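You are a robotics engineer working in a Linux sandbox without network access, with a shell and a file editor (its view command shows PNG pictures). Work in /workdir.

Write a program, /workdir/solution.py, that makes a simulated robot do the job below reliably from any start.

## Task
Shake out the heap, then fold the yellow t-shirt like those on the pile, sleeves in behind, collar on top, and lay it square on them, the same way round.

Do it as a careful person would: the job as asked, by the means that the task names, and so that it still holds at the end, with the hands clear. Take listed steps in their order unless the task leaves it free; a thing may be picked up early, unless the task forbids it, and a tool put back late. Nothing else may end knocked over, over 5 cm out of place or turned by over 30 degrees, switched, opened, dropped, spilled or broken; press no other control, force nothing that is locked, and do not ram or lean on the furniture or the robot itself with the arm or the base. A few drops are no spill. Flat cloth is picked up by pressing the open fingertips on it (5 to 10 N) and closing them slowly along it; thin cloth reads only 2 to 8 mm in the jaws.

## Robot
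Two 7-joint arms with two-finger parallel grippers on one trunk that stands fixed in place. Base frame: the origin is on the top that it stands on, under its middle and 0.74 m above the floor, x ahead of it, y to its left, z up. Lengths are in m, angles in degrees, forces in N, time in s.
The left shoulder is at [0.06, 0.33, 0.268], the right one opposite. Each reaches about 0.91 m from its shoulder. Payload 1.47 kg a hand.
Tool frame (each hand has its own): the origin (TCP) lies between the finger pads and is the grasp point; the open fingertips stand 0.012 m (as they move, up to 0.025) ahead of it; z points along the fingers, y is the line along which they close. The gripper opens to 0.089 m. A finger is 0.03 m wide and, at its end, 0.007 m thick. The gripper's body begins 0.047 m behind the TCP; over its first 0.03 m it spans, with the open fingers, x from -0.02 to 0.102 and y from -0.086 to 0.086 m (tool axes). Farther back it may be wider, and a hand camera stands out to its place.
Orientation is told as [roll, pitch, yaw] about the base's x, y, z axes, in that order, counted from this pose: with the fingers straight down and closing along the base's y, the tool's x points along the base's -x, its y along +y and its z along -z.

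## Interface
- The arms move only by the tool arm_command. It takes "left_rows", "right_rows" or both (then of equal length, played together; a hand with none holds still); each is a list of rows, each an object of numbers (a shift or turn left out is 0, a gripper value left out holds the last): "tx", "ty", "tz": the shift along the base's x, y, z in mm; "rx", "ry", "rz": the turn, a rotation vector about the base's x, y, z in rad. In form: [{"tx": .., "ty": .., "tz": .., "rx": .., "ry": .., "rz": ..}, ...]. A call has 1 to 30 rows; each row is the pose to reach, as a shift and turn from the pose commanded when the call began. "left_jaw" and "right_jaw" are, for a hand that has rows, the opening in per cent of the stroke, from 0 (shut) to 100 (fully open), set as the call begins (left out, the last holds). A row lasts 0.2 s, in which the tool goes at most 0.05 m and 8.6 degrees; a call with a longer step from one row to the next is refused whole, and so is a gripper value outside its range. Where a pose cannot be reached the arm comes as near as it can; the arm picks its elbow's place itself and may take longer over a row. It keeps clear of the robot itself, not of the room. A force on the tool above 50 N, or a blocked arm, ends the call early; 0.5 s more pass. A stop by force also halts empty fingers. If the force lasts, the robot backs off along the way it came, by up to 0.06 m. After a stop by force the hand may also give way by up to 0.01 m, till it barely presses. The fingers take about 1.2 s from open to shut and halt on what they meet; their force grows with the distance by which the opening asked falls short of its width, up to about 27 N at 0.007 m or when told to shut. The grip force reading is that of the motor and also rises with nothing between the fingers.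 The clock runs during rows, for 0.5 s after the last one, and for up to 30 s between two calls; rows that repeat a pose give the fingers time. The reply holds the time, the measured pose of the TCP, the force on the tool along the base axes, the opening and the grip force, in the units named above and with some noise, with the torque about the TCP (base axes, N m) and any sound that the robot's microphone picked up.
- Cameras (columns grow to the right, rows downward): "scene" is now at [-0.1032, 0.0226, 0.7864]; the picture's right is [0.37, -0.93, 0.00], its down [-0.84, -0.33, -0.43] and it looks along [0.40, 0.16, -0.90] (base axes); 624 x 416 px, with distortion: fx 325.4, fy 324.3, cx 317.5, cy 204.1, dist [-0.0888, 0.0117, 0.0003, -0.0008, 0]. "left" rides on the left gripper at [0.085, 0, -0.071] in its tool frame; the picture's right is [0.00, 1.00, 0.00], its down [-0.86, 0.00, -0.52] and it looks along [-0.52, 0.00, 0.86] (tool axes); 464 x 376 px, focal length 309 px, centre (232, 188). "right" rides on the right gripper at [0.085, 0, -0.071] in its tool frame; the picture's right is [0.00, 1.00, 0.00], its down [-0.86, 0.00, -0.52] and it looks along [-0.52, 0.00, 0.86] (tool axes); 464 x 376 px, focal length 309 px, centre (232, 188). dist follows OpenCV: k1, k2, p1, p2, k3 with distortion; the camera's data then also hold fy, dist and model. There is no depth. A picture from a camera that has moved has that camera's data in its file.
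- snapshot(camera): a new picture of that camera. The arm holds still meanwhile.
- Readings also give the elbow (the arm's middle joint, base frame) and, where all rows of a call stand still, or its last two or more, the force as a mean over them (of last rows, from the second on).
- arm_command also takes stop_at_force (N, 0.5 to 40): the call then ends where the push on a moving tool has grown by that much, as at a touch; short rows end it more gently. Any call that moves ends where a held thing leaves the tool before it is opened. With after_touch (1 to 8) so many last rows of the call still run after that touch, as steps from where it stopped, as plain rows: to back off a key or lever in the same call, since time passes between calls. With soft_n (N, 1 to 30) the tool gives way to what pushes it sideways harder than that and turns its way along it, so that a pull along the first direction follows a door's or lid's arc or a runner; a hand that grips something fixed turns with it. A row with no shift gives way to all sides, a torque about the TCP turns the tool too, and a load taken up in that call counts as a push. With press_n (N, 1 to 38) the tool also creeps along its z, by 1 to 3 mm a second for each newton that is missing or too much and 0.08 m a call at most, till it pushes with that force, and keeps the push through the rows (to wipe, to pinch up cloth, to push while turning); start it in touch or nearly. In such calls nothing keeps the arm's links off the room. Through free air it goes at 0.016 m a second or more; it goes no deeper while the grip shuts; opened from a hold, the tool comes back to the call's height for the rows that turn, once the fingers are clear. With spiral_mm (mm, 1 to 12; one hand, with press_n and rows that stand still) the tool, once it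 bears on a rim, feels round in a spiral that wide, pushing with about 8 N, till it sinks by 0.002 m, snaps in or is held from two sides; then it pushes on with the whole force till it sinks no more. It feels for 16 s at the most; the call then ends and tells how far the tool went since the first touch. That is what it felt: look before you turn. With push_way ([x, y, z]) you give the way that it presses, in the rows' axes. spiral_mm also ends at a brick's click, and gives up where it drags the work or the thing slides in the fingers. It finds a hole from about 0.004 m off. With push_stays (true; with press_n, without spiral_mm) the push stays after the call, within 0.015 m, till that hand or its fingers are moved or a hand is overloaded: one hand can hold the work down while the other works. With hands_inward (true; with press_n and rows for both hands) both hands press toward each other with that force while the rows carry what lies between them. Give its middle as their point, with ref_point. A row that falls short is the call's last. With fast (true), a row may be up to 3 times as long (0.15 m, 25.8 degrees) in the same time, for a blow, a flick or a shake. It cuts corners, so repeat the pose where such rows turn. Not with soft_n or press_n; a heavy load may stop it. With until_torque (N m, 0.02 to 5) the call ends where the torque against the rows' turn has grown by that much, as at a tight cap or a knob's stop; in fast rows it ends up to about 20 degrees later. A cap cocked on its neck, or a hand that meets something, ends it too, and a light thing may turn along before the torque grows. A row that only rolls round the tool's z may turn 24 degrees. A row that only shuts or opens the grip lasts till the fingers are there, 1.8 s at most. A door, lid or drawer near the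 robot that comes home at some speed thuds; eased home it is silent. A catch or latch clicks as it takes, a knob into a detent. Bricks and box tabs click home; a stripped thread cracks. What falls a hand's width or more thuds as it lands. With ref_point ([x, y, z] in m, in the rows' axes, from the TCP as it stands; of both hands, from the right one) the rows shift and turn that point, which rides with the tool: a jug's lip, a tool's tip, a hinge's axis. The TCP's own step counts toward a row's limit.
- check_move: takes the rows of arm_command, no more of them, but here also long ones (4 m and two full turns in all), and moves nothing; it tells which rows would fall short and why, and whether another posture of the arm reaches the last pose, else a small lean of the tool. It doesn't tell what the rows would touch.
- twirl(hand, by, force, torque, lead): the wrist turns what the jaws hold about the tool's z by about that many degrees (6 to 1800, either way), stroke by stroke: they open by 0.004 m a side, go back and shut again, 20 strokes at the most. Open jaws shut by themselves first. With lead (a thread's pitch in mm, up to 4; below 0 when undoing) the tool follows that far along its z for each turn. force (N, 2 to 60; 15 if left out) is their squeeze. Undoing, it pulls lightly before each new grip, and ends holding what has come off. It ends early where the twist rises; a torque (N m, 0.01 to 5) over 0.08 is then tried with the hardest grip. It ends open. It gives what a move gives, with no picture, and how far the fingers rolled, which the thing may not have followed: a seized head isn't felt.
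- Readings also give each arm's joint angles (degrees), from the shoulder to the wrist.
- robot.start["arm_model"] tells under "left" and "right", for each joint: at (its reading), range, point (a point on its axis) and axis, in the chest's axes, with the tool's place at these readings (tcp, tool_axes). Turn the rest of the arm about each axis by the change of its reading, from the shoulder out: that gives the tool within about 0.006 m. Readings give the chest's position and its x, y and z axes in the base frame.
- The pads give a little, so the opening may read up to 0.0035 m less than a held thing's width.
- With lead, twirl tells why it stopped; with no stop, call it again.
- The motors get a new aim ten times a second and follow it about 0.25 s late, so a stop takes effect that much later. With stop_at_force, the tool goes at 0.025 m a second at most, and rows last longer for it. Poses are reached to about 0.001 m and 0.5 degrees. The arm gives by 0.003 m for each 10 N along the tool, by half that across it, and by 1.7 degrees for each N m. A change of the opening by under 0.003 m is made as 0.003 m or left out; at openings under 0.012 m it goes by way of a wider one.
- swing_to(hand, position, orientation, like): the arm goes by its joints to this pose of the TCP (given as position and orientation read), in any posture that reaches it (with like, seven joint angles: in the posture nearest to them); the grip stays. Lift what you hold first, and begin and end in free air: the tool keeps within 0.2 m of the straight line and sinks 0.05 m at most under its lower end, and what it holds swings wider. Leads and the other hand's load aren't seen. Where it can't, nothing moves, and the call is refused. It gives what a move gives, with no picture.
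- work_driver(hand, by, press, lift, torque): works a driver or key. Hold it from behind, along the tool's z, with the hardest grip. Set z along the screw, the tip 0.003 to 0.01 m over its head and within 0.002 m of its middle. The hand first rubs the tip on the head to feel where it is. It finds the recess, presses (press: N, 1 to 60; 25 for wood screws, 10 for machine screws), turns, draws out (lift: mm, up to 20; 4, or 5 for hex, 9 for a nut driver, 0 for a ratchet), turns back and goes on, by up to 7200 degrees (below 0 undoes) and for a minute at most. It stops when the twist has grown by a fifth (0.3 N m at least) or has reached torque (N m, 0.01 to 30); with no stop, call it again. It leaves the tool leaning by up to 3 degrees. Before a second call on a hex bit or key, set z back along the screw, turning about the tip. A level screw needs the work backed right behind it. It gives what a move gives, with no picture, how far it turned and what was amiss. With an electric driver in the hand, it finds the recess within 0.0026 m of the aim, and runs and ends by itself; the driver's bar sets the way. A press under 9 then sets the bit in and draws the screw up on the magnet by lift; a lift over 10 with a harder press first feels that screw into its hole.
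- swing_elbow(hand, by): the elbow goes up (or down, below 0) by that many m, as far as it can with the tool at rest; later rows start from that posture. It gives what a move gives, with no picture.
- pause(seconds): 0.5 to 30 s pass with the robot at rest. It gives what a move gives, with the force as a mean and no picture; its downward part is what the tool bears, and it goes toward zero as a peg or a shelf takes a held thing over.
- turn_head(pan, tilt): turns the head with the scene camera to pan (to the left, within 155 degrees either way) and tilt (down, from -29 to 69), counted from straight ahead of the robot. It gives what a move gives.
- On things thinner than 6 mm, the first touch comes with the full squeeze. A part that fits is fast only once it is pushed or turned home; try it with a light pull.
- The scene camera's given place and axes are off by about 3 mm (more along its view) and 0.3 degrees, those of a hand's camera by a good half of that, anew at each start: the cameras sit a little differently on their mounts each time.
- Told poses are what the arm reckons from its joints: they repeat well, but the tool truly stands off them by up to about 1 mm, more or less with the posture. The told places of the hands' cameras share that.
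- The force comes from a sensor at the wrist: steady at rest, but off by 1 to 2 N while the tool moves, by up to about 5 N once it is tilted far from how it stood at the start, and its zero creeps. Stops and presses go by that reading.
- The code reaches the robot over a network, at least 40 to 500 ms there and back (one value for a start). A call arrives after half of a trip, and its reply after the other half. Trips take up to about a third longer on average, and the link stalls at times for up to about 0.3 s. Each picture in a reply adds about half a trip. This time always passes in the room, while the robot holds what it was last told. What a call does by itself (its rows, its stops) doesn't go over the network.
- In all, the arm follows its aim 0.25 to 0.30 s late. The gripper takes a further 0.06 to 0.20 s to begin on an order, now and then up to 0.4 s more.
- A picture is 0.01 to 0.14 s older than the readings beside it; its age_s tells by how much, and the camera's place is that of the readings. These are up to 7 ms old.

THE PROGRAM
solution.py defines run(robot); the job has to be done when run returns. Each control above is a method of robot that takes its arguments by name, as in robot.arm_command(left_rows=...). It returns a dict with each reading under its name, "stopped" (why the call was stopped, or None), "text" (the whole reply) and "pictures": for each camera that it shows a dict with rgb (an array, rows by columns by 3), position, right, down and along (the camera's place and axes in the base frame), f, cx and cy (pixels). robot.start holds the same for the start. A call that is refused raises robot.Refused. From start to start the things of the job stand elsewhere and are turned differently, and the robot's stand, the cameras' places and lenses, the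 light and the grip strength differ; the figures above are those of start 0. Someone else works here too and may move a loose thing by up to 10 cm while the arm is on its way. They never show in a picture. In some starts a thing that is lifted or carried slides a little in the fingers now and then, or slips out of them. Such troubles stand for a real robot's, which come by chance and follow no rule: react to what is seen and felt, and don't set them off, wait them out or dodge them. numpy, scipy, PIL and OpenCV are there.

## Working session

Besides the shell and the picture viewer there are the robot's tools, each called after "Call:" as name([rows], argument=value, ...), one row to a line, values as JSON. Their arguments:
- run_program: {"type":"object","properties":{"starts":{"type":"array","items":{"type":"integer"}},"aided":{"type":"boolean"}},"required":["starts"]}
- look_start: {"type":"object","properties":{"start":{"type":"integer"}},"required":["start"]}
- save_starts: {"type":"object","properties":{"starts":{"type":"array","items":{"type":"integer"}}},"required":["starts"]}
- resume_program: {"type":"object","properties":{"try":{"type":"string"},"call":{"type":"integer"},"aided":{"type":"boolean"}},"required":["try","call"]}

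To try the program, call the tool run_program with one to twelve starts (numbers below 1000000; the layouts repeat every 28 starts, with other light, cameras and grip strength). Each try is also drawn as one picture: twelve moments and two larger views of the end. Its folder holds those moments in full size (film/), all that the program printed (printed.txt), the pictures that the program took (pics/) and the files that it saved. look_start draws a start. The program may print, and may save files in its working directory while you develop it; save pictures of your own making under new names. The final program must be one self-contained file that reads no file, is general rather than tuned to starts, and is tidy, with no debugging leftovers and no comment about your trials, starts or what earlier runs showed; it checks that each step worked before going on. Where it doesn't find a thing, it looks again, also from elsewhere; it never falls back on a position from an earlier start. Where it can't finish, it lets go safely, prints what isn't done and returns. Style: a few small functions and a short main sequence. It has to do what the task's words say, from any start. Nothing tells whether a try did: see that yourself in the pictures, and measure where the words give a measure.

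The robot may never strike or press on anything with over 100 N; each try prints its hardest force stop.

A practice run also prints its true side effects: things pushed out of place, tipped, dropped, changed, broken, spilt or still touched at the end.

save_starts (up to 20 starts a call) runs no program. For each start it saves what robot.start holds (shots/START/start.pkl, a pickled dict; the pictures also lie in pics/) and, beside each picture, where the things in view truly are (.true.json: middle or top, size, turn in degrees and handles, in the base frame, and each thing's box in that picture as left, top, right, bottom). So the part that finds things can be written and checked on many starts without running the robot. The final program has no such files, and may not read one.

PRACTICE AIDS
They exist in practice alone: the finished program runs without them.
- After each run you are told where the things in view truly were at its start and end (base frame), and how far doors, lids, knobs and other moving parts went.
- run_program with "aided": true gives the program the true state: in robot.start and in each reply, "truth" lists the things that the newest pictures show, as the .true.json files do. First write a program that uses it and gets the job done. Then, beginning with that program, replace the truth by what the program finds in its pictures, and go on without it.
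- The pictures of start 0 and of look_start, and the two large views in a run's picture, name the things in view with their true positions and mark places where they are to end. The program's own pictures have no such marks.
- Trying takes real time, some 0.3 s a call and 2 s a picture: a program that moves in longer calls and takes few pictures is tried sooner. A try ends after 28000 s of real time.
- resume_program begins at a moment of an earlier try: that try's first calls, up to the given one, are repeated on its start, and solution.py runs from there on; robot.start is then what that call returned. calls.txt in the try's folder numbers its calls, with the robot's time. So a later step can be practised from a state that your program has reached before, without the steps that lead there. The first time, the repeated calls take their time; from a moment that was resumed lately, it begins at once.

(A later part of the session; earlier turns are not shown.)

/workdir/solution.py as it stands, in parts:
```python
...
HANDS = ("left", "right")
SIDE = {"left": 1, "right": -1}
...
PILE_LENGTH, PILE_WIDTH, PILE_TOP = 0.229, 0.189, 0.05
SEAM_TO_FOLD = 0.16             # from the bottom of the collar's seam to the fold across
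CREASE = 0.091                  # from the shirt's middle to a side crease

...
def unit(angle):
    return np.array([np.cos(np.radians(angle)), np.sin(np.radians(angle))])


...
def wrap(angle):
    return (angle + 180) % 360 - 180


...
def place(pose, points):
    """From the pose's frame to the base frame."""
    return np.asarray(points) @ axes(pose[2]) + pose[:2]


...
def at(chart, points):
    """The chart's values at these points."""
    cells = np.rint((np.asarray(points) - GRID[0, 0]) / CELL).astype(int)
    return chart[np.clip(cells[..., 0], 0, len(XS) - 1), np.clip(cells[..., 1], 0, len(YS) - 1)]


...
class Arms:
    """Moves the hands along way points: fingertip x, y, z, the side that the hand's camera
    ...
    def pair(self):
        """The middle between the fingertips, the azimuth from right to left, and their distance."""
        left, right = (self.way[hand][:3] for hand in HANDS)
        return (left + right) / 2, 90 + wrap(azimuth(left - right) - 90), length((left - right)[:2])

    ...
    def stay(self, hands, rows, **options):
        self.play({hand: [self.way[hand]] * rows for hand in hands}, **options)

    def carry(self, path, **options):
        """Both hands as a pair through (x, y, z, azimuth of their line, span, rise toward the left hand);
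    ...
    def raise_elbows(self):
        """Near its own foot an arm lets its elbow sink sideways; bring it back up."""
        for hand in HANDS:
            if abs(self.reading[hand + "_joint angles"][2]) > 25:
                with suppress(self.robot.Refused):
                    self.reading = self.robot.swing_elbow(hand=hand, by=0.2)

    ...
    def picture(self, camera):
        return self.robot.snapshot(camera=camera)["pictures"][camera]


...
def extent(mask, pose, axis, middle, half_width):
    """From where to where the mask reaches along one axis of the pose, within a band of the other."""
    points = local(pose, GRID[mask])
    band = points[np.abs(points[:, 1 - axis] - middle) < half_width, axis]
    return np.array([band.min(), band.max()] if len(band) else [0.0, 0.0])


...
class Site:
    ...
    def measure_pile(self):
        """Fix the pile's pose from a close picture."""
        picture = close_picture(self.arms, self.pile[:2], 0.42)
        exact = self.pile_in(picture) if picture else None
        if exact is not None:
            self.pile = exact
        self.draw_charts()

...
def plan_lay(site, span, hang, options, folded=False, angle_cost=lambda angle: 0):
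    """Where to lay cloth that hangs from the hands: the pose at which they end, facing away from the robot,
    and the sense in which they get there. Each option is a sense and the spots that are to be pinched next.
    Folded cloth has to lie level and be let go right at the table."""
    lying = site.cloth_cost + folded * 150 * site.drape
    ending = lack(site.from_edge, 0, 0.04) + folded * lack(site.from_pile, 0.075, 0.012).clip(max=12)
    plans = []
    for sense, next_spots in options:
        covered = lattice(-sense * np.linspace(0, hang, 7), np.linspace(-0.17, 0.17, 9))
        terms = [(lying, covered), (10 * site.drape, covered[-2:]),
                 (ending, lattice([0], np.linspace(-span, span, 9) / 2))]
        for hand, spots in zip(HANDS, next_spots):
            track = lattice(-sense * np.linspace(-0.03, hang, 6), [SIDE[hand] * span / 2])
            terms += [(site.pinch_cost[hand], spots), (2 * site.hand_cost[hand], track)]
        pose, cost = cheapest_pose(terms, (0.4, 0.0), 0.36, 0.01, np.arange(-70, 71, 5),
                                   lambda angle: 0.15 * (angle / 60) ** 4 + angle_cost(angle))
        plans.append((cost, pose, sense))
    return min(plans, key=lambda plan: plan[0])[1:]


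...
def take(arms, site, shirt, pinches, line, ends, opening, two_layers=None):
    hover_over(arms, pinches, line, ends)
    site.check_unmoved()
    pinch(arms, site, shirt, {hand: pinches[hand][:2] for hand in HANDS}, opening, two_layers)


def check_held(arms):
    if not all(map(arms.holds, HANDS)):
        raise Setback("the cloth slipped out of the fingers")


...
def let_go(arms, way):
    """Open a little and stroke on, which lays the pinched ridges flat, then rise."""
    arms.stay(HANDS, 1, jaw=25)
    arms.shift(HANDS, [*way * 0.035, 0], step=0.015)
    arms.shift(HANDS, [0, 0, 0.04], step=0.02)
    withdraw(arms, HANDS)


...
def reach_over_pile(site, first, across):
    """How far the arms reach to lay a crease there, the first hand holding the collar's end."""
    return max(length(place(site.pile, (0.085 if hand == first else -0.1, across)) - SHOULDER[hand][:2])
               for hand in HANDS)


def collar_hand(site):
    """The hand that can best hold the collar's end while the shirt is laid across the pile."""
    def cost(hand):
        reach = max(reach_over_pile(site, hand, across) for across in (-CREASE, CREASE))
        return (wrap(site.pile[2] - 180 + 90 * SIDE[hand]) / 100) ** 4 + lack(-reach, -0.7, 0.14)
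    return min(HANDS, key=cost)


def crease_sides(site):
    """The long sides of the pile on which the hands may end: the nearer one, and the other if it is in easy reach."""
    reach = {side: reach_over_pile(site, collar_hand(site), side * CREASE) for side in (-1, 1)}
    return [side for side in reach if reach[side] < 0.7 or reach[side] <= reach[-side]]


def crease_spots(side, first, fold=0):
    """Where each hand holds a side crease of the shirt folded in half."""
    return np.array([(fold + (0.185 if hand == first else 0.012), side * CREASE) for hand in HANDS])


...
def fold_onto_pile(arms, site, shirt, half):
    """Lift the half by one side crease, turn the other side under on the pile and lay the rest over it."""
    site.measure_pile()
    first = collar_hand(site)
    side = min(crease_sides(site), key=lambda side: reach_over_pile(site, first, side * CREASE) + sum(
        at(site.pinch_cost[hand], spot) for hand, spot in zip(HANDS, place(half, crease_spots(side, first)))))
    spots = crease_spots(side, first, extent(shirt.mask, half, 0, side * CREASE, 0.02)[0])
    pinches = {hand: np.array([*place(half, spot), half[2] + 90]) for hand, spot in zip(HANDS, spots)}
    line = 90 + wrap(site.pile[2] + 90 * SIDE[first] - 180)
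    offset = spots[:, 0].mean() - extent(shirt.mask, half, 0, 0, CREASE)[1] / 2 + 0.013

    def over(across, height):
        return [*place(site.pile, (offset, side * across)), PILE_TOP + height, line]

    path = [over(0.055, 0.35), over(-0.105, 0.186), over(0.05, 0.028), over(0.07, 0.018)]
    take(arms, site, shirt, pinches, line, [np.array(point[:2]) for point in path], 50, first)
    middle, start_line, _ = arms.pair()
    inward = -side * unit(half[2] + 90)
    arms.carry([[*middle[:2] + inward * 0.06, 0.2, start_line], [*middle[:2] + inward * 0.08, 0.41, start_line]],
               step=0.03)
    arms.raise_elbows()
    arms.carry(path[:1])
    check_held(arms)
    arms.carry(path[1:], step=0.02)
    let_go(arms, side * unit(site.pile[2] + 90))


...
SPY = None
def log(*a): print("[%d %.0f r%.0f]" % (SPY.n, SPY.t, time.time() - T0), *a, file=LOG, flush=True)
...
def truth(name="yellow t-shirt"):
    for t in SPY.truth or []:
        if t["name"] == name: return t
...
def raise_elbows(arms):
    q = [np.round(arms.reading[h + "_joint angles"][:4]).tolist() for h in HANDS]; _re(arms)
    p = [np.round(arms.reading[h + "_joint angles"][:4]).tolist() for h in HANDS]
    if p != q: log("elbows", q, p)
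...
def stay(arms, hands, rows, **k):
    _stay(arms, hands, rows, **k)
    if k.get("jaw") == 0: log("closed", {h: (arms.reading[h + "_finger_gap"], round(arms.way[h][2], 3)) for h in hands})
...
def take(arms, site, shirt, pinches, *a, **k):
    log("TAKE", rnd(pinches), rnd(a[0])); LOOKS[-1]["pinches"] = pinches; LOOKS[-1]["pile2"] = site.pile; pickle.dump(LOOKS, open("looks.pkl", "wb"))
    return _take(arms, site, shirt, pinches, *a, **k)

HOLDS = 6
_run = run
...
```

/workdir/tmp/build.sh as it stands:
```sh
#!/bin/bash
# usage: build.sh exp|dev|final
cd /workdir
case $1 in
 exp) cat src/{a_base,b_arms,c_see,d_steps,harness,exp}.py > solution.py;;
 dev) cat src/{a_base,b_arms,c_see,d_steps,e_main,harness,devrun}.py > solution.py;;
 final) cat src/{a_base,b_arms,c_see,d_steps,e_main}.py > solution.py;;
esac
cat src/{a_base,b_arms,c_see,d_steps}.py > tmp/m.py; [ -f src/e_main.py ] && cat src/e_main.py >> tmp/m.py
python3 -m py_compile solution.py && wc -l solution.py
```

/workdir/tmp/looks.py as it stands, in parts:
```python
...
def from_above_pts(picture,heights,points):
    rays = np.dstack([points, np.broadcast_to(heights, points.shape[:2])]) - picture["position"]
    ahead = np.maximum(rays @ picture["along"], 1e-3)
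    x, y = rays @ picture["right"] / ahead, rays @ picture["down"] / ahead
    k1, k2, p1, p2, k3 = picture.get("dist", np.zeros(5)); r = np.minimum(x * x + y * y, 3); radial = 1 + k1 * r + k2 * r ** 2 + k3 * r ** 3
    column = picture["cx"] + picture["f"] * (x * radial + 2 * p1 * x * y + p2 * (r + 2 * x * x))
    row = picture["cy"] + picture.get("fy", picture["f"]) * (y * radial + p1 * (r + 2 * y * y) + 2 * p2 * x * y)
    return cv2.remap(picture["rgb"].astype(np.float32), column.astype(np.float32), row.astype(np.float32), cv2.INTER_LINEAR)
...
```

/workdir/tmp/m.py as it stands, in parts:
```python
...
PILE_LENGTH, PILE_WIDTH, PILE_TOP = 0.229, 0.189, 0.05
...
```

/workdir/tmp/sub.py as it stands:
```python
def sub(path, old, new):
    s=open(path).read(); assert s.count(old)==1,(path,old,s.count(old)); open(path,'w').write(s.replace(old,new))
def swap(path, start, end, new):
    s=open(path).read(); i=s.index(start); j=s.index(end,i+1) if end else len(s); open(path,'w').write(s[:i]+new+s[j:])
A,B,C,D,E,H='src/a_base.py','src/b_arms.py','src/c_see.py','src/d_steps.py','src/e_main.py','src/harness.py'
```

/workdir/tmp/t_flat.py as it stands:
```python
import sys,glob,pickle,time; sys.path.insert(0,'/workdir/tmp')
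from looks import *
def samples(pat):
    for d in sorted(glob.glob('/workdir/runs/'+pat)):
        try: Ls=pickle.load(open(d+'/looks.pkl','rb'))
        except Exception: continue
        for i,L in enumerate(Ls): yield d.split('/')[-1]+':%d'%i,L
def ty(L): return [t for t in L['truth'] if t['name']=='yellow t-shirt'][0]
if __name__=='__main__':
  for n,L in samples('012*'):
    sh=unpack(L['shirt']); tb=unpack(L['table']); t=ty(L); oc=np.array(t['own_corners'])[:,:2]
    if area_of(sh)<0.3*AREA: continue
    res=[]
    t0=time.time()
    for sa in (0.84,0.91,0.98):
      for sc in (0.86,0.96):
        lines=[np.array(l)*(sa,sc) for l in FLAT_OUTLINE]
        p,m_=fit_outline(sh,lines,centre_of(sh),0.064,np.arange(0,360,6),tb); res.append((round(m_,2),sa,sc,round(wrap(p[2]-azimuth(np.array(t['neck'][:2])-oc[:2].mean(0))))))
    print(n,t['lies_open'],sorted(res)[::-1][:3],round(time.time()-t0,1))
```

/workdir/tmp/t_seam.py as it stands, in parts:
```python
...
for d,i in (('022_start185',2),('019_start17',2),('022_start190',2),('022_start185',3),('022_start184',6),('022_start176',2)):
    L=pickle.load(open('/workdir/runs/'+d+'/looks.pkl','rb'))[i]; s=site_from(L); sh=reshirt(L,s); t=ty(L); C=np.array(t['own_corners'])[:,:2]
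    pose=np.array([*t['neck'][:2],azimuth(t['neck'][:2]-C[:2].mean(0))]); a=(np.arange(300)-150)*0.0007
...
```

View /workdir/tmp/a.png

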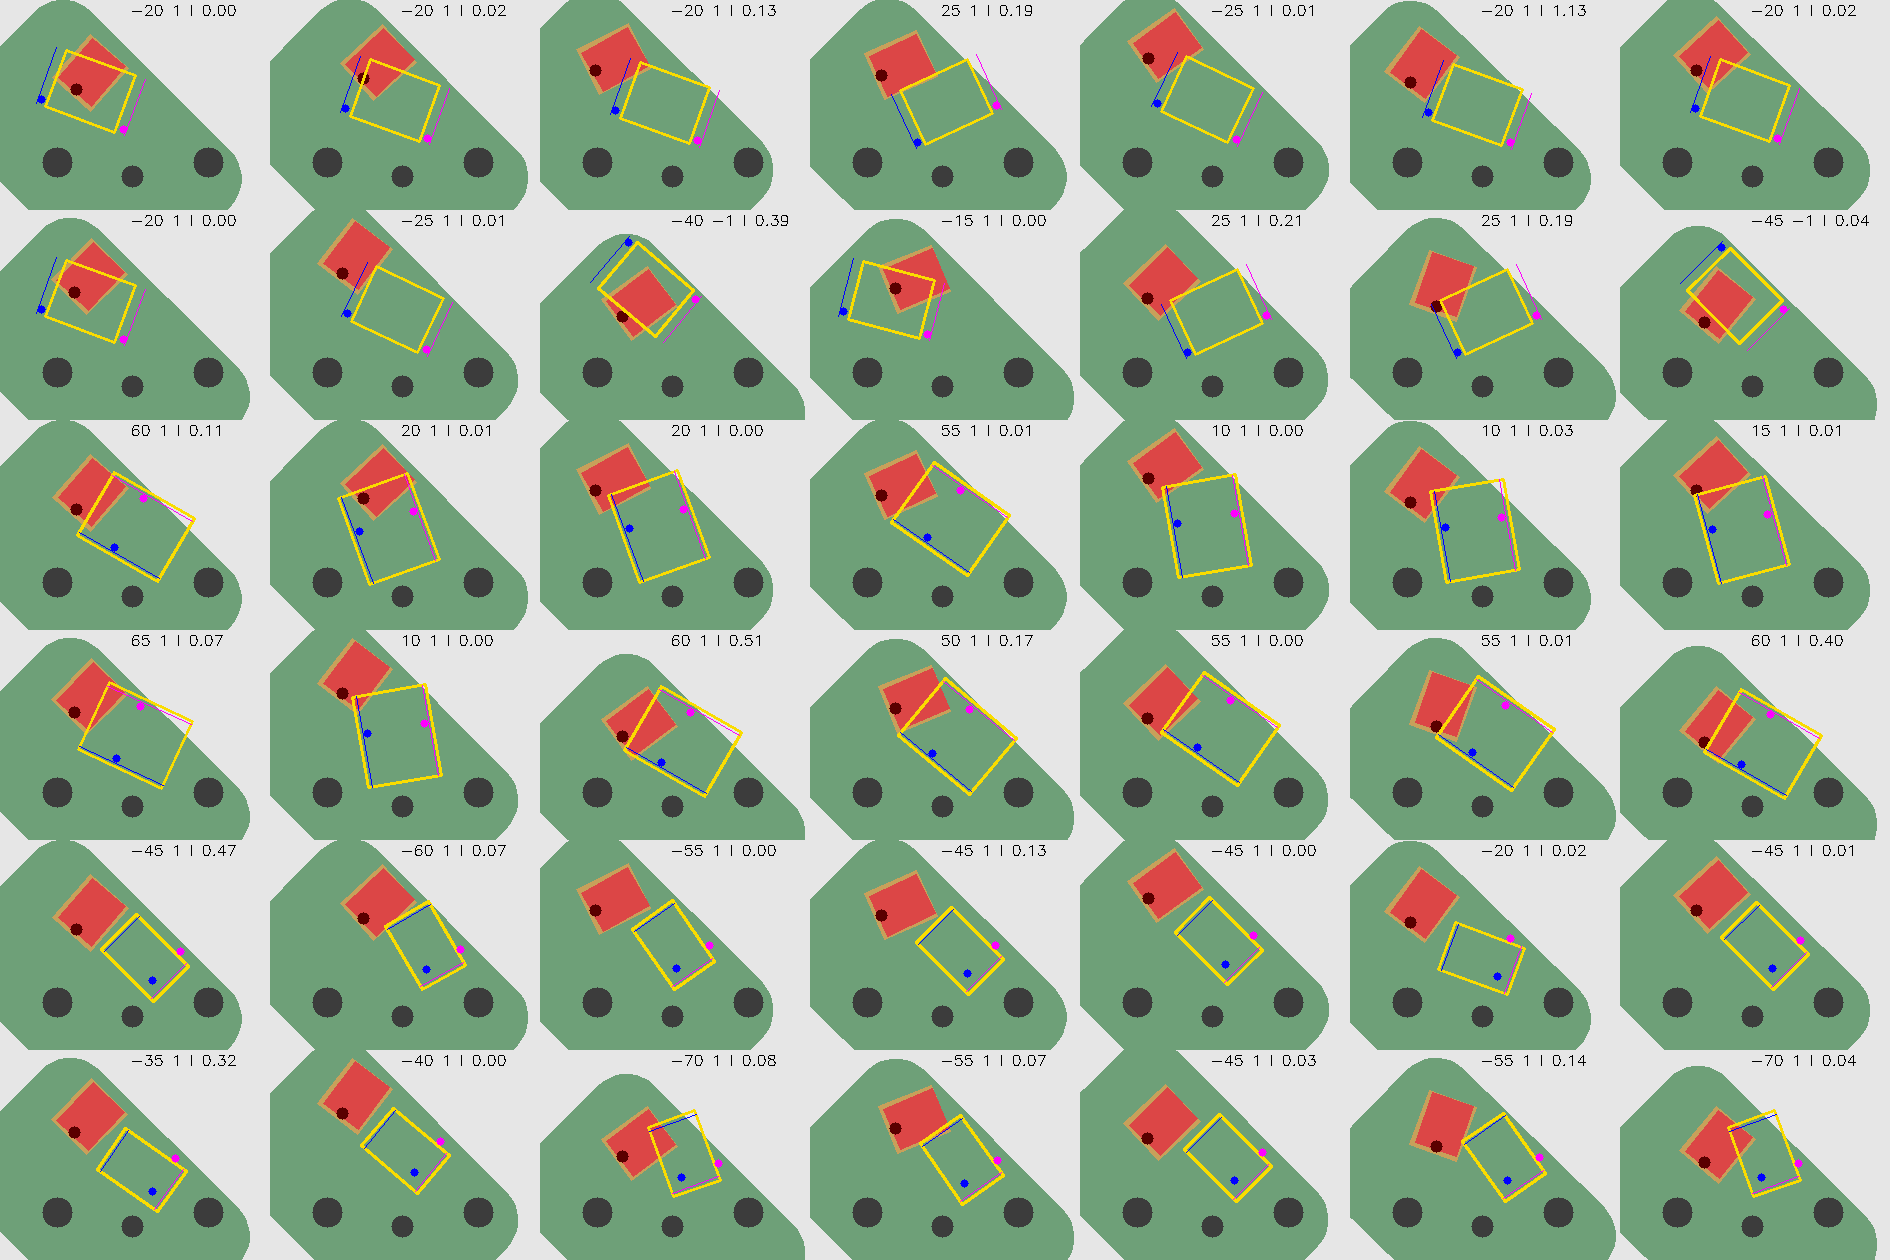

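```bash
cd /workdir && python3 tmp/t_corner.py '022_start1[789]*' '021_start13' '021_start2[56]'
```

```text
022_start170 side 1.0 far len 0.259 near 0.076 far edge [-0.101 -0.098 -0.086 -0.082] near edge [0.102 0.103 0.103 0.103] ends [-0.098  0.115] [-0.105  0.113]
022_start172 side 1.0 far len 0.254 near 0.073 far edge [-0.109 -0.096 -0.097 -0.094] near edge [0.102 0.101 0.101 0.1  ] ends [-0.102  0.113] [-0.105  0.113]
022_start175 side 1.0 far len 0.250 near 0.083 far edge [-0.109 -0.103 -0.099 -0.097] near edge [0.106 0.103 0.106 0.108] ends [-0.108  0.114] [-0.11   0.109]
022_start176 side -1.0 far len 0.251 near 0.078 far edge [-0.109 -0.103 -0.095 -0.095] near edge [0.094 0.094 0.095 0.095] ends [-0.116  0.115] [-0.124  0.118]
022_start182 side 1.0 far len 0.254 near 0.074 far edge [-0.109 -0.104 -0.098 -0.098] near edge [0.098 0.097 0.099 0.098] ends [-0.108  0.12 ] [-0.108  0.118]
022_start187 side -1.0 far len 0.247 near 0.079 far edge [-0.077 -0.088 -0.099 -0.103] near edge [0.098 0.098 0.096 0.097] ends [-0.105  0.122] [-0.111  0.125]
022_start190 side -1.0 far len 0.259 near 0.076 far edge [-0.083 -0.094 -0.1   -0.102] near edge [0.095 0.096 0.098 0.099] ends [-0.107  0.12 ] [-0.117  0.121]
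/021_start13 side 1.0 far len 0.259 near 0.072 far edge [-0.098 -0.1   -0.099 -0.102] near edge [0.085 0.088 0.093 0.094] ends [-0.114  0.113] [-0.113  0.117]
/021_start25 side 1.0 far len 0.263 near 0.090 far edge [-0.096 -0.095 -0.093 -0.092] near edge [0.106 0.103 0.101 0.102] ends [-0.107  0.11 ] [-0.117  0.112]
/021_start26 side -1.0 far len 0.256 near 0.076 far edge [-0.084 -0.092 -0.094 -0.096] near edge [0.098 0.102 0.099 0.101] ends [-0.106  0.117] [-0.12   0.117]
```

View /workdir/tmp/a.png

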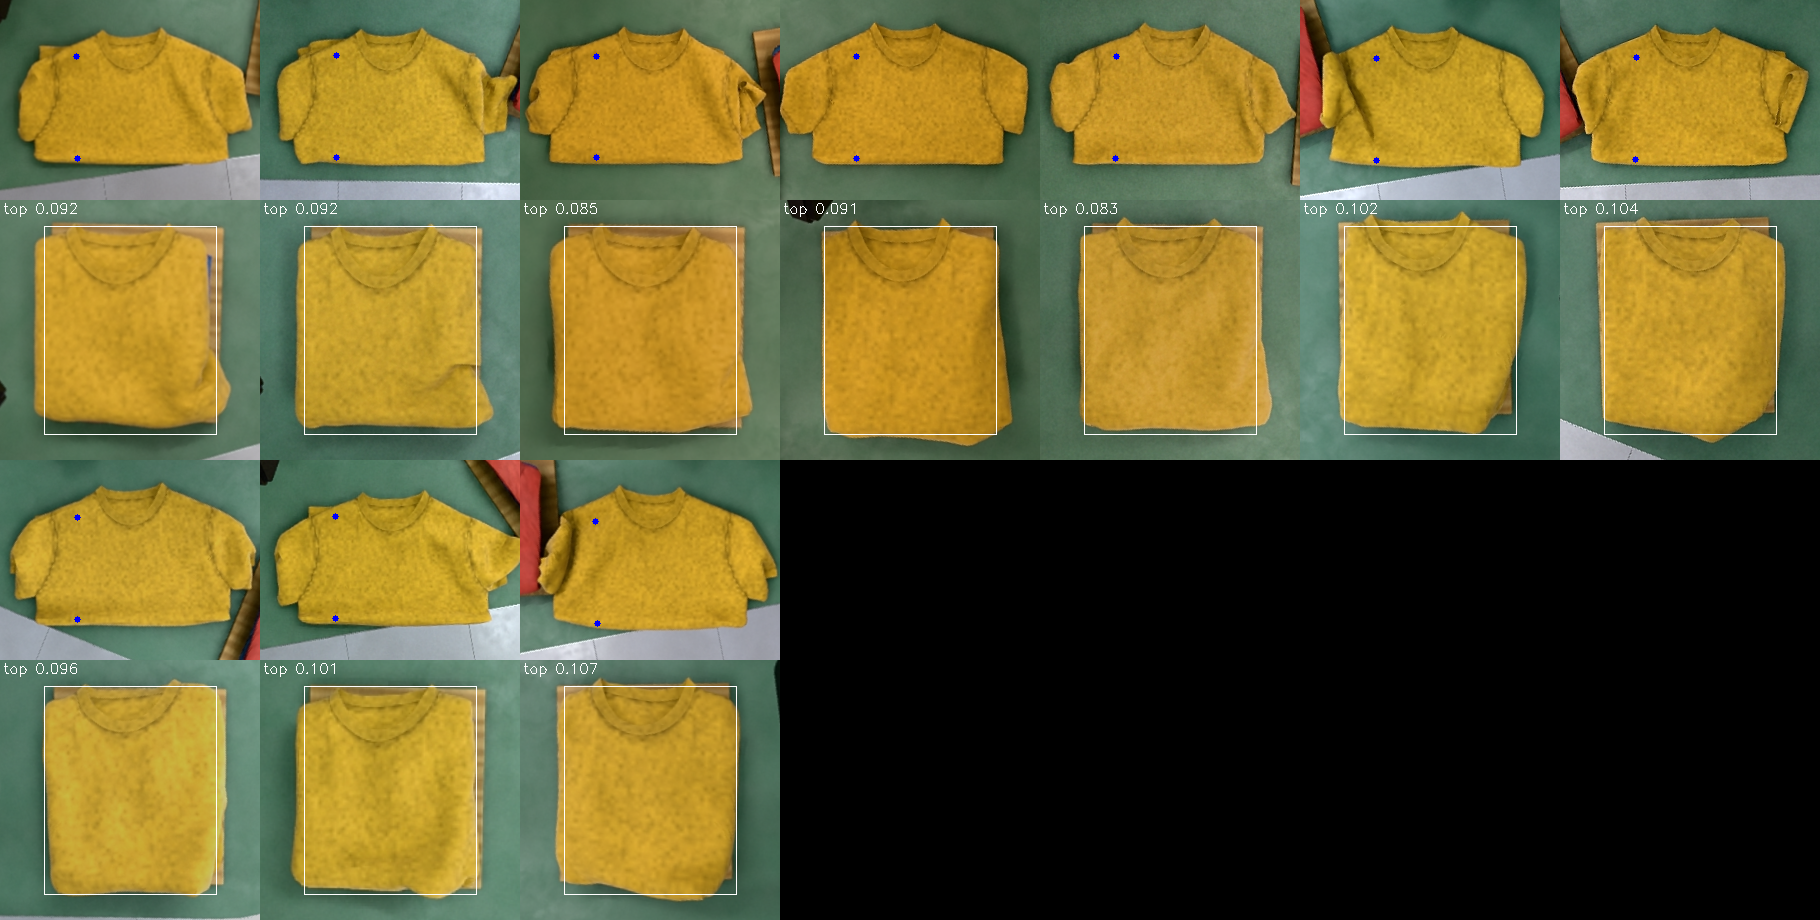

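```bash
cd /workdir && cat > /tmp/e.py <<'E'
exec(open('tmp/sub.py').read())
sub(D,"folded * 150 * site.drape","folded * 400 * site.drape")
sub(A,"CREASE = 0.091 ","CREASE = 0.087 ")
sub(D,"path = [over(0.055, 0.35), over(-0.105, 0.186), over(0.05, 0.028), over(0.07, 0.018)]","path = [over(0.06, 0.35), over(-0.102, 0.18), over(0.046, 0.028), over(0.066, 0.018)]")
E
python3 /tmp/e.py && cat > src/exp2.py <<'E'

VAR = {
 "A": ([(0.06, 0.35), (-0.102, 0.18), (0.046, 0.028), (0.066, 0.018)], 0.02),
 "arc": ([(0.06, 0.35), (-0.102, 0.18), (-0.03, 0.16), (0.03, 0.11), (0.06, 0.06), (0.066, 0.018)], 0.02),
 "low": ([(0.06, 0.35), (-0.102, 0.18), (-0.07, 0.08), (0.0, 0.04), (0.046, 0.028), (0.066, 0.018)], 0.02),
 "fast": ([(0.06, 0.35), (-0.102, 0.18), (0.046, 0.028), (0.066, 0.018)], 0.045),
 "deep": ([(0.06, 0.35), (-0.102, 0.18), (-0.13, 0.13), (-0.06, 0.06), (0.046, 0.028), (0.066, 0.018)], 0.02),
 "twist": ([(0.06, 0.35, 8), (-0.092, 0.18, 8), (0.046, 0.028), (0.066, 0.018)], 0.02),
 "pull": ([(0.03, 0.35), (-0.132, 0.18), (0.016, 0.028), (0.066, 0.018)], 0.02),
}
_carry = Arms.carry
_fop = fold_onto_pile
def fold_onto_pile(arms, site, shirt, half):
    site.measure_pile()
    first = collar_hand(site)
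    side = min(crease_sides(site), key=lambda side: reach_over_pile(site, first, side * CREASE) + sum(
        at(site.pinch_cost[hand], spot) for hand, spot in zip(HANDS, place(half, crease_spots(side, first)))))
    spots = crease_spots(side, first, extent(shirt.mask, half, 0, side * CREASE, 0.02)[0])
    pinches = {hand: np.array([*place(half, spot), half[2] + 90]) for hand, spot in zip(HANDS, spots)}
    line = 90 + wrap(site.pile[2] + 90 * SIDE[first] - 180)
    offset = spots[:, 0].mean() - extent(shirt.mask, half, 0, 0, CREASE)[1] / 2 + 0.013
    def over(across, height, twist=0):
        return [*place(site.pile, (offset, side * across)), PILE_TOP + height, line - side * twist]
    path = [over(*p) for p in VAR["A"][0]]
    take(arms, site, shirt, pinches, line, [np.array(point[:2]) for point in path], 50, first)
    middle, start_line, _ = arms.pair()
    inward = -side * unit(half[2] + 90)
    arms.carry([[*middle[:2] + inward * 0.06, 0.2, start_line], [*middle[:2] + inward * 0.08, 0.41, start_line]], step=0.03)
    arms.raise_elbows()
    names = list(VAR); k = START % len(names); names = names[k:] + names[:k] + [names[k]]
    res = []
    for i, name in enumerate(names):
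        path = [over(*p) for p in VAR[name][0]]
        arms.carry(path[:1]); check_held(arms); arms.stay(HANDS, 3)
        arms.carry(path[1:], step=VAR[name][1])
        pic = arms.picture("scene"); t = truth()
        log("VAR", name, side, t["top_z"]); res.append(dict(name=name, side=side, picture=dict(pic), truth=SPY.truth)); pickle.dump(res, open("var.pkl", "wb"))
        if i < len(names) - 1:
            arms.carry([over(0.03, 0.12), over(-0.04, 0.25), over(-0.02, 0.37)])
    let_go(arms, side * unit(site.pile[2] + 90))
E
bash tmp/build.sh dev && cat src/{a_base,b_arms,c_see,d_steps,e_main,harness,exp2,devrun}.py > solution.py && sed -i 's/^HOLDS = 6/HOLDS = 4/' solution.py && python3 tmp/t_half.py | grep -v old
```

```text
991 solution.py
19 left [-1, 1] [  0.36   0.14 127.  ]
  new [  0.31  -0.17 -35.  ] (np.float64(3.5), {'cloth': 0.14, 'drape': 0.45, 'drape2': 0.01, 'edge': 0.0, 'pileend': 0.22, 'pinchl': 0.0, 'handl': 0.0, 'pinchr': 0.4, 'handr': 2.19, 'ang': np.float64(0.09)})
  new [  0.34  -0.16 -70.  ] (np.float64(2.91), {'cloth': 0.48, 'drape': 1.25, 'drape2': 0.21, 'edge': 0.17, 'pileend': 0.0, 'pinchl': 0.0, 'handl': 0.03, 'pinchr': 0.19, 'handr': 0.3, 'ang': np.float64(0.28)})
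26 left [-1, 1] [  0.36   0.15 141.  ]
  new [  0.31  -0.17 -35.  ] (np.float64(3.45), {'cloth': 0.11, 'drape': 0.36, 'drape2': 0.02, 'edge': 0.0, 'pileend': 0.28, 'pinchl': 0.0, 'handl': 0.0, 'pinchr': 0.4, 'handr': 2.19, 'ang': np.float64(0.09)})
  new [  0.56   0.36 -45.  ] (np.float64(3.9), {'cloth': 1.04, 'drape': 0.04, 'drape2': 0.0, 'edge': 0.64, 'pileend': 0.26, 'pinchl': 0.0, 'handl': 0.04, 'pinchr': 1.02, 'handr': 0.79, 'ang': np.float64(0.07)})
13 left [1] [  0.48   0.18 136.  ]
  new [  0.33  -0.1  -35.  ] (np.float64(0.69), {'cloth': 0.0, 'drape': 0.0, 'drape2': 0.0, 'edge': 0.0, 'pileend': 0.04, 'pinchl': 0.14, 'handl': 0.0, 'pinchr': 0.11, 'handr': 0.31, 'ang': np.float64(0.09)})
25 left [1] [  0.44   0.17 161.  ]
  new [  0.36  -0.2  -65.  ] (np.float64(0.8), {'cloth': 0.11, 'drape': 0.12, 'drape2': 0.03, 'edge': 0.04, 'pileend': 0.0, 'pinchl': 0.0, 'handl': 0.07, 'pinchr': 0.11, 'handr': 0.11, 'ang': np.float64(0.21)})
1 left [1] [5.00e-01 1.00e-01 1.34e+02]
  new [  0.33  -0.16 -45.  ] (np.float64(1.3), {'cloth': 0.01, 'drape': 0.05, 'drape2': 0.0, 'edge': 0.0, 'pileend': 0.16, 'pinchl': 0.47, 'handl': 0.0, 'pinchr': 0.04, 'handr': 0.5, 'ang': np.float64(0.07)})
22 left [-1, 1] [  0.46   0.12 113.  ]
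  new [  0.33  -0.18 -45.  ] (np.float64(1.66), {'cloth': 0.06, 'drape': 0.21, 'drape2': 0.0, 'edge': 0.0, 'pileend': 0.34, 'pinchl': 0.0, 'handl': 0.0, 'pinchr': 0.11, 'handr': 0.87, 'ang': np.float64(0.07)})
  new [  0.43   0.34 -70.  ] (np.float64(2.11), {'cloth': 0.3, 'drape': 0.0, 'drape2': 0.0, 'edge': 0.0, 'pileend': 0.0, 'pinchl': 0.0, 'handl': 0.0, 'pinchr': 0.48, 'handr': 1.05, 'ang': np.float64(0.28)})
```

Call:
run_program(starts=[199,201,205,208,214,217,219,223], aided=true)

```text
start 199: the program ran to its end; ended at 312 s after 143 calls; force stops 0; side effects: none; picture: runs/023_start199/film.png
truly, at the start (base frame, m): yellow t-shirt middle [0.437, -0.016, 0.028], its own corners (two of the hem, then the upper outer ends) [[0.5, -0.033, 0.002], [0.471, 0.054, 0.002], [0.44, 0.08, 0.001], [0.482, -0.098, 0.001]], the middle of its top edge [0.337, 0.003, 0.002], 20% lying open; folded red t-shirt middle [0.459, 0.33, 0.039], turned 109.0 degrees; folded blue t-shirt middle [0.446, 0.331, 0.018], turned 107.0 degrees; bamboo board middle [0.451, 0.331, 0.004], turned 108.0 degrees
truly, at the end (base frame, m): yellow t-shirt middle [0.463, 0.332, 0.062], its own corners (two of the hem, then the upper outer ends) [[0.376, 0.279, 0.053], [0.386, 0.316, 0.051], [0.45, 0.291, 0.051], [0.439, 0.339, 0.07]], the middle of its top edge [0.36, 0.287, 0.051], 29% lying open
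Done: the shirt lies folded on the pile.

start 201: the program ran to its end; ended at 347 s after 141 calls; force stops 0; side effects: none; picture: runs/023_start201/film.png
truly, at the start (base frame, m): yellow t-shirt middle [0.505, 0.079, 0.028], its own corners (two of the hem, then the upper outer ends) [[0.563, 0.049, 0.002], [0.552, 0.14, 0.002], [0.528, 0.173, 0.001], [0.532, -0.011, 0.001]], the middle of its top edge [0.411, 0.119, 0.002], 20% lying open; folded red t-shirt middle [0.482, 0.331, 0.039], turned 117.0 degrees; folded blue t-shirt middle [0.47, 0.336, 0.018], turned 114.0 degrees; bamboo board middle [0.475, 0.331, 0.004], turned 115.0 degrees
truly, at the end (base frame, m): yellow t-shirt middle [0.487, 0.336, 0.061], its own corners (two of the hem, then the upper outer ends) [[0.402, 0.298, 0.052], [0.39, 0.33, 0.051], [0.491, 0.31, 0.051], [0.436, 0.354, 0.06]], the middle of its top edge [0.384, 0.288, 0.054], 29% lying open
Done: the shirt lies folded on the pile.

start 205: the program ran to its end; ended at 312 s after 143 calls; force stops 0; side effects: none; picture: runs/023_start205/film.png
truly, at the start (base frame, m): yellow t-shirt middle [0.416, -0.006, 0.028], its own corners (two of the hem, then the upper outer ends) [[0.481, -0.016, 0.002], [0.442, 0.067, 0.002], [0.408, 0.09, 0.001], [0.47, -0.082, 0.001]], the middle of its top edge [0.315, 0.002, 0.002], 20% lying open; folded red t-shirt middle [0.521, 0.239, 0.039], turned 74.0 degrees; folded blue t-shirt middle [0.514, 0.25, 0.018], turned 72.0 degrees; bamboo board middle [0.515, 0.244, 0.004], turned 73.0 degrees
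truly, at the end (base frame, m): yellow t-shirt middle [0.528, 0.244, 0.061], its own corners (two of the hem, then the upper outer ends) [[0.402, 0.221, 0.051], [0.463, 0.253, 0.051], [0.495, 0.227, 0.051], [0.531, 0.286, 0.059]], the middle of its top edge [0.417, 0.254, 0.055], 31% lying open
Done: the shirt lies folded on the pile.

start 208: the program ran to its end; ended at 307 s after 143 calls; force stops 0; side effects: none; picture: runs/023_start208/film.png
truly, at the start (base frame, m): yellow t-shirt middle [0.288, 0.046, 0.028], its own corners (two of the hem, then the upper outer ends) [[0.34, 0.007, 0.002], [0.345, 0.099, 0.002], [0.326, 0.135, 0.001], [0.299, -0.046, 0.001]], the middle of its top edge [0.202, 0.102, 0.002], 21% lying open; folded red t-shirt middle [0.521, 0.14, 0.039], turned 43.0 degrees; folded blue t-shirt middle [0.521, 0.154, 0.018], turned 41.0 degrees; bamboo board middle [0.519, 0.147, 0.004], turned 42.0 degrees
truly, at the end (base frame, m): yellow t-shirt middle [0.532, 0.14, 0.061], its own corners (two of the hem, then the upper outer ends) [[0.436, 0.18, 0.051], [0.493, 0.18, 0.054], [0.482, 0.144, 0.051], [0.542, 0.192, 0.059]], the middle of its top edge [0.442, 0.223, 0.05], 30% lying open
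Done: the shirt lies folded on the pile.

start 214: the program ran to its end; ended at 342 s after 143 calls; force stops 0; side effects: none; picture: runs/023_start214/film.png
truly, at the start (base frame, m): yellow t-shirt middle [0.305, 0.151, 0.028], its own corners (two of the hem, then the upper outer ends) [[0.344, 0.098, 0.002], [0.375, 0.185, 0.002], [0.367, 0.225, 0.001], [0.29, 0.058, 0.001]], the middle of its top edge [0.239, 0.228, 0.002], 20% lying open; folded red t-shirt middle [0.573, 0.233, 0.039], turned 27.0 degrees; folded blue t-shirt middle [0.575, 0.244, 0.018], turned 25.0 degrees; bamboo board middle [0.573, 0.24, 0.004], turned 26.0 degrees
truly, at the end (base frame, m): yellow t-shirt middle [0.591, 0.231, 0.06], its own corners (two of the hem, then the upper outer ends) [[0.564, 0.309, 0.056], [0.591, 0.324, 0.051], [0.598, 0.195, 0.051], [0.575, 0.318, 0.058]], the middle of its top edge [0.545, 0.335, 0.052], 30% lying open
Done: the shirt lies folded on the pile.

start 217: the program ran to its end; ended at 375 s after 142 calls; force stops 0; side effects: none; picture: runs/023_start217/film.png
truly, at the start (base frame, m): yellow t-shirt middle [0.36, 0.02, 0.028], its own corners (two of the hem, then the upper outer ends) [[0.37, -0.044, 0.002], [0.437, 0.018, 0.002], [0.449, 0.057, 0.001], [0.303, -0.054, 0.001]], the middle of its top edge [0.336, 0.12, 0.002], 20% lying open; folded red t-shirt middle [0.56, 0.171, 0.039], turned 33.0 degrees; folded blue t-shirt middle [0.563, 0.186, 0.018], turned 30.0 degrees; bamboo board middle [0.559, 0.179, 0.004], turned 32.0 degrees
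truly, at the end (base frame, m): yellow t-shirt middle [0.568, 0.164, 0.062], its own corners (two of the hem, then the upper outer ends) [[0.505, 0.231, 0.052], [0.547, 0.231, 0.051], [0.534, 0.154, 0.051], [0.577, 0.216, 0.06]], the middle of its top edge [0.5, 0.266, 0.051], 31% lying open
Done: the shirt lies folded on the pile.

start 219: the program ran to its end; ended at 315 s after 142 calls; force stops 0; side effects: none; picture: runs/023_start219/film.png
truly, at the start (base frame, m): yellow t-shirt middle [0.5, -0.009, 0.028], its own corners (two of the hem, then the upper outer ends) [[0.563, -0.026, 0.002], [0.534, 0.06, 0.002], [0.503, 0.087, 0.001], [0.545, -0.091, 0.001]], the middle of its top edge [0.4, 0.01, 0.002], 20% lying open; folded red t-shirt middle [0.516, 0.275, 0.039], turned 81.0 degrees; folded blue t-shirt middle [0.507, 0.289, 0.018], turned 78.0 degrees; bamboo board middle [0.51, 0.28, 0.004], turned 79.0 degrees
truly, at the end (base frame, m): yellow t-shirt middle [0.529, 0.273, 0.062], its own corners (two of the hem, then the upper outer ends) [[0.437, 0.284, 0.054], [0.49, 0.272, 0.055], [0.492, 0.244, 0.051], [0.498, 0.328, 0.063]], the middle of its top edge [0.403, 0.29, 0.05], 31% lying open
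Done: the shirt lies folded on the pile.

start 223: the program ran to its end; ended at 383 s after 142 calls; force stops 0; side effects: none; picture: runs/023_start223/film.png
truly, at the start (base frame, m): yellow t-shirt middle [0.413, -0.088, 0.028], its own corners (two of the hem, then the upper outer ends) [[0.464, -0.13, 0.002], [0.473, -0.038, 0.002], [0.456, -0.001, 0.001], [0.421, -0.181, 0.001]], the middle of its top edge [0.33, -0.029, 0.002], 20% lying open; folded red t-shirt middle [0.466, 0.262, 0.039], turned 66.0 degrees; folded blue t-shirt middle [0.461, 0.268, 0.018], turned 64.0 degrees; bamboo board middle [0.461, 0.268, 0.004], turned 65.0 degrees
truly, at the end (base frame, m): yellow t-shirt middle [0.478, 0.278, 0.059], its own corners (two of the hem, then the upper outer ends) [[0.37, 0.266, 0.06], [0.432, 0.329, 0.051], [0.453, 0.276, 0.051], [0.455, 0.317, 0.06]], the middle of its top edge [0.362, 0.308, 0.05], 32% lying open
Not done: the shirt does not lie neatly folded on the pile.
```

```bash
cd /workdir && cat > tmp/t_var.py <<'E'
import sys; sys.path.insert(0,'/workdir/tmp')
from t_see import *
rows=[]
for d in sorted(glob.glob('/workdir/runs/'+sys.argv[1])):
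    try: R=pickle.load(open(d+'/var.pkl','rb')); Ls=pickle.load(open(d+'/looks.pkl','rb'))
    except Exception: continue
    R.append(dict(name='END',side=R[0]['side'],picture=Ls[-1]['picture'],truth=Ls[-1]['truth']))
    print(d[-8:],R[0]['side'],[(r['name'],ty(r)['top_z']) for r in R]); ims=[]
    for r in R:
        red=[t for t in r['truth'] if t['name'].startswith('folded red')][0]; pose=np.array([*red['centre'][:2],red['yaw']+90])
        N=200; px=0.0015; a=(np.arange(N)-N/2)*px; side=r['side']
        v=from_above_pts(r['picture'],0.07,place(pose,np.stack(np.meshgrid(-a,-a*side,indexing='ij'),-1)))
        im=np.ascontiguousarray((v*1.2).clip(0,255).astype(np.uint8)[...,::-1]); PX=lambda q:np.rint(N/2-np.asarray(q)/px)[::-1].astype(int)
        cv2.polylines(im,[np.array([PX(np.array(k)*(PILE_LENGTH/2,PILE_WIDTH/2)) for k in((1,1),(1,-1),(-1,-1),(-1,1))])],True,(255,255,255),1)
        cv2.putText(im,'%s %.3f'%(r['name'],ty(r)['top_z']),(3,13),0,0.48,(255,255,255),1); ims.append(im)
    rows.append(np.hstack(ims))
cv2.imwrite('/workdir/tmp/a.png',np.vstack(rows))
E
python3 tmp/t_var.py '023_*'
```

```text
start199 1 [('fast', 0.096), ('deep', 0.098), ('twist', 0.094), ('pull', 0.086), ('A', 0.103), ('arc', 0.096), ('low', 0.096), ('fast', 0.098), ('END', 0.093)]
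start201 1 [('twist', 0.099), ('pull', 0.086), ('A', 0.093), ('arc', 0.094), ('low', 0.087), ('fast', 0.089), ('deep', 0.087), ('twist', 0.088), ('END', 0.084)]
start205 1 [('low', 0.098), ('fast', 0.099), ('deep', 0.1), ('twist', 0.097), ('pull', 0.086), ('A', 0.095), ('arc', 0.093), ('low', 0.093), ('END', 0.091)]
start208 1 [('twist', 0.1), ('pull', 0.089), ('A', 0.097), ('arc', 0.094), ('low', 0.104), ('fast', 0.097), ('deep', 0.089), ('twist', 0.102), ('END', 0.097)]
start214 1 [('deep', 0.094), ('twist', 0.101), ('pull', 0.085), ('A', 0.098), ('arc', 0.09), ('low', 0.088), ('fast', 0.098), ('deep', 0.086), ('END', 0.079)]
start217 1 [('A', 0.092), ('arc', 0.093), ('low', 0.092), ('fast', 0.094), ('deep', 0.091), ('twist', 0.096), ('pull', 0.087), ('A', 0.088), ('END', 0.089)]
start219 1 [('low', 0.096), ('fast', 0.096), ('deep', 0.087), ('twist', 0.089), ('pull', 0.086), ('A', 0.092), ('arc', 0.09), ('low', 0.089), ('END', 0.088)]
start223 1 [('pull', 0.088), ('A', 0.109), ('arc', 0.091), ('low', 0.09), ('fast', 0.091), ('deep', 0.088), ('twist', 0.092), ('pull', 0.087), ('END', 0.079)]
```

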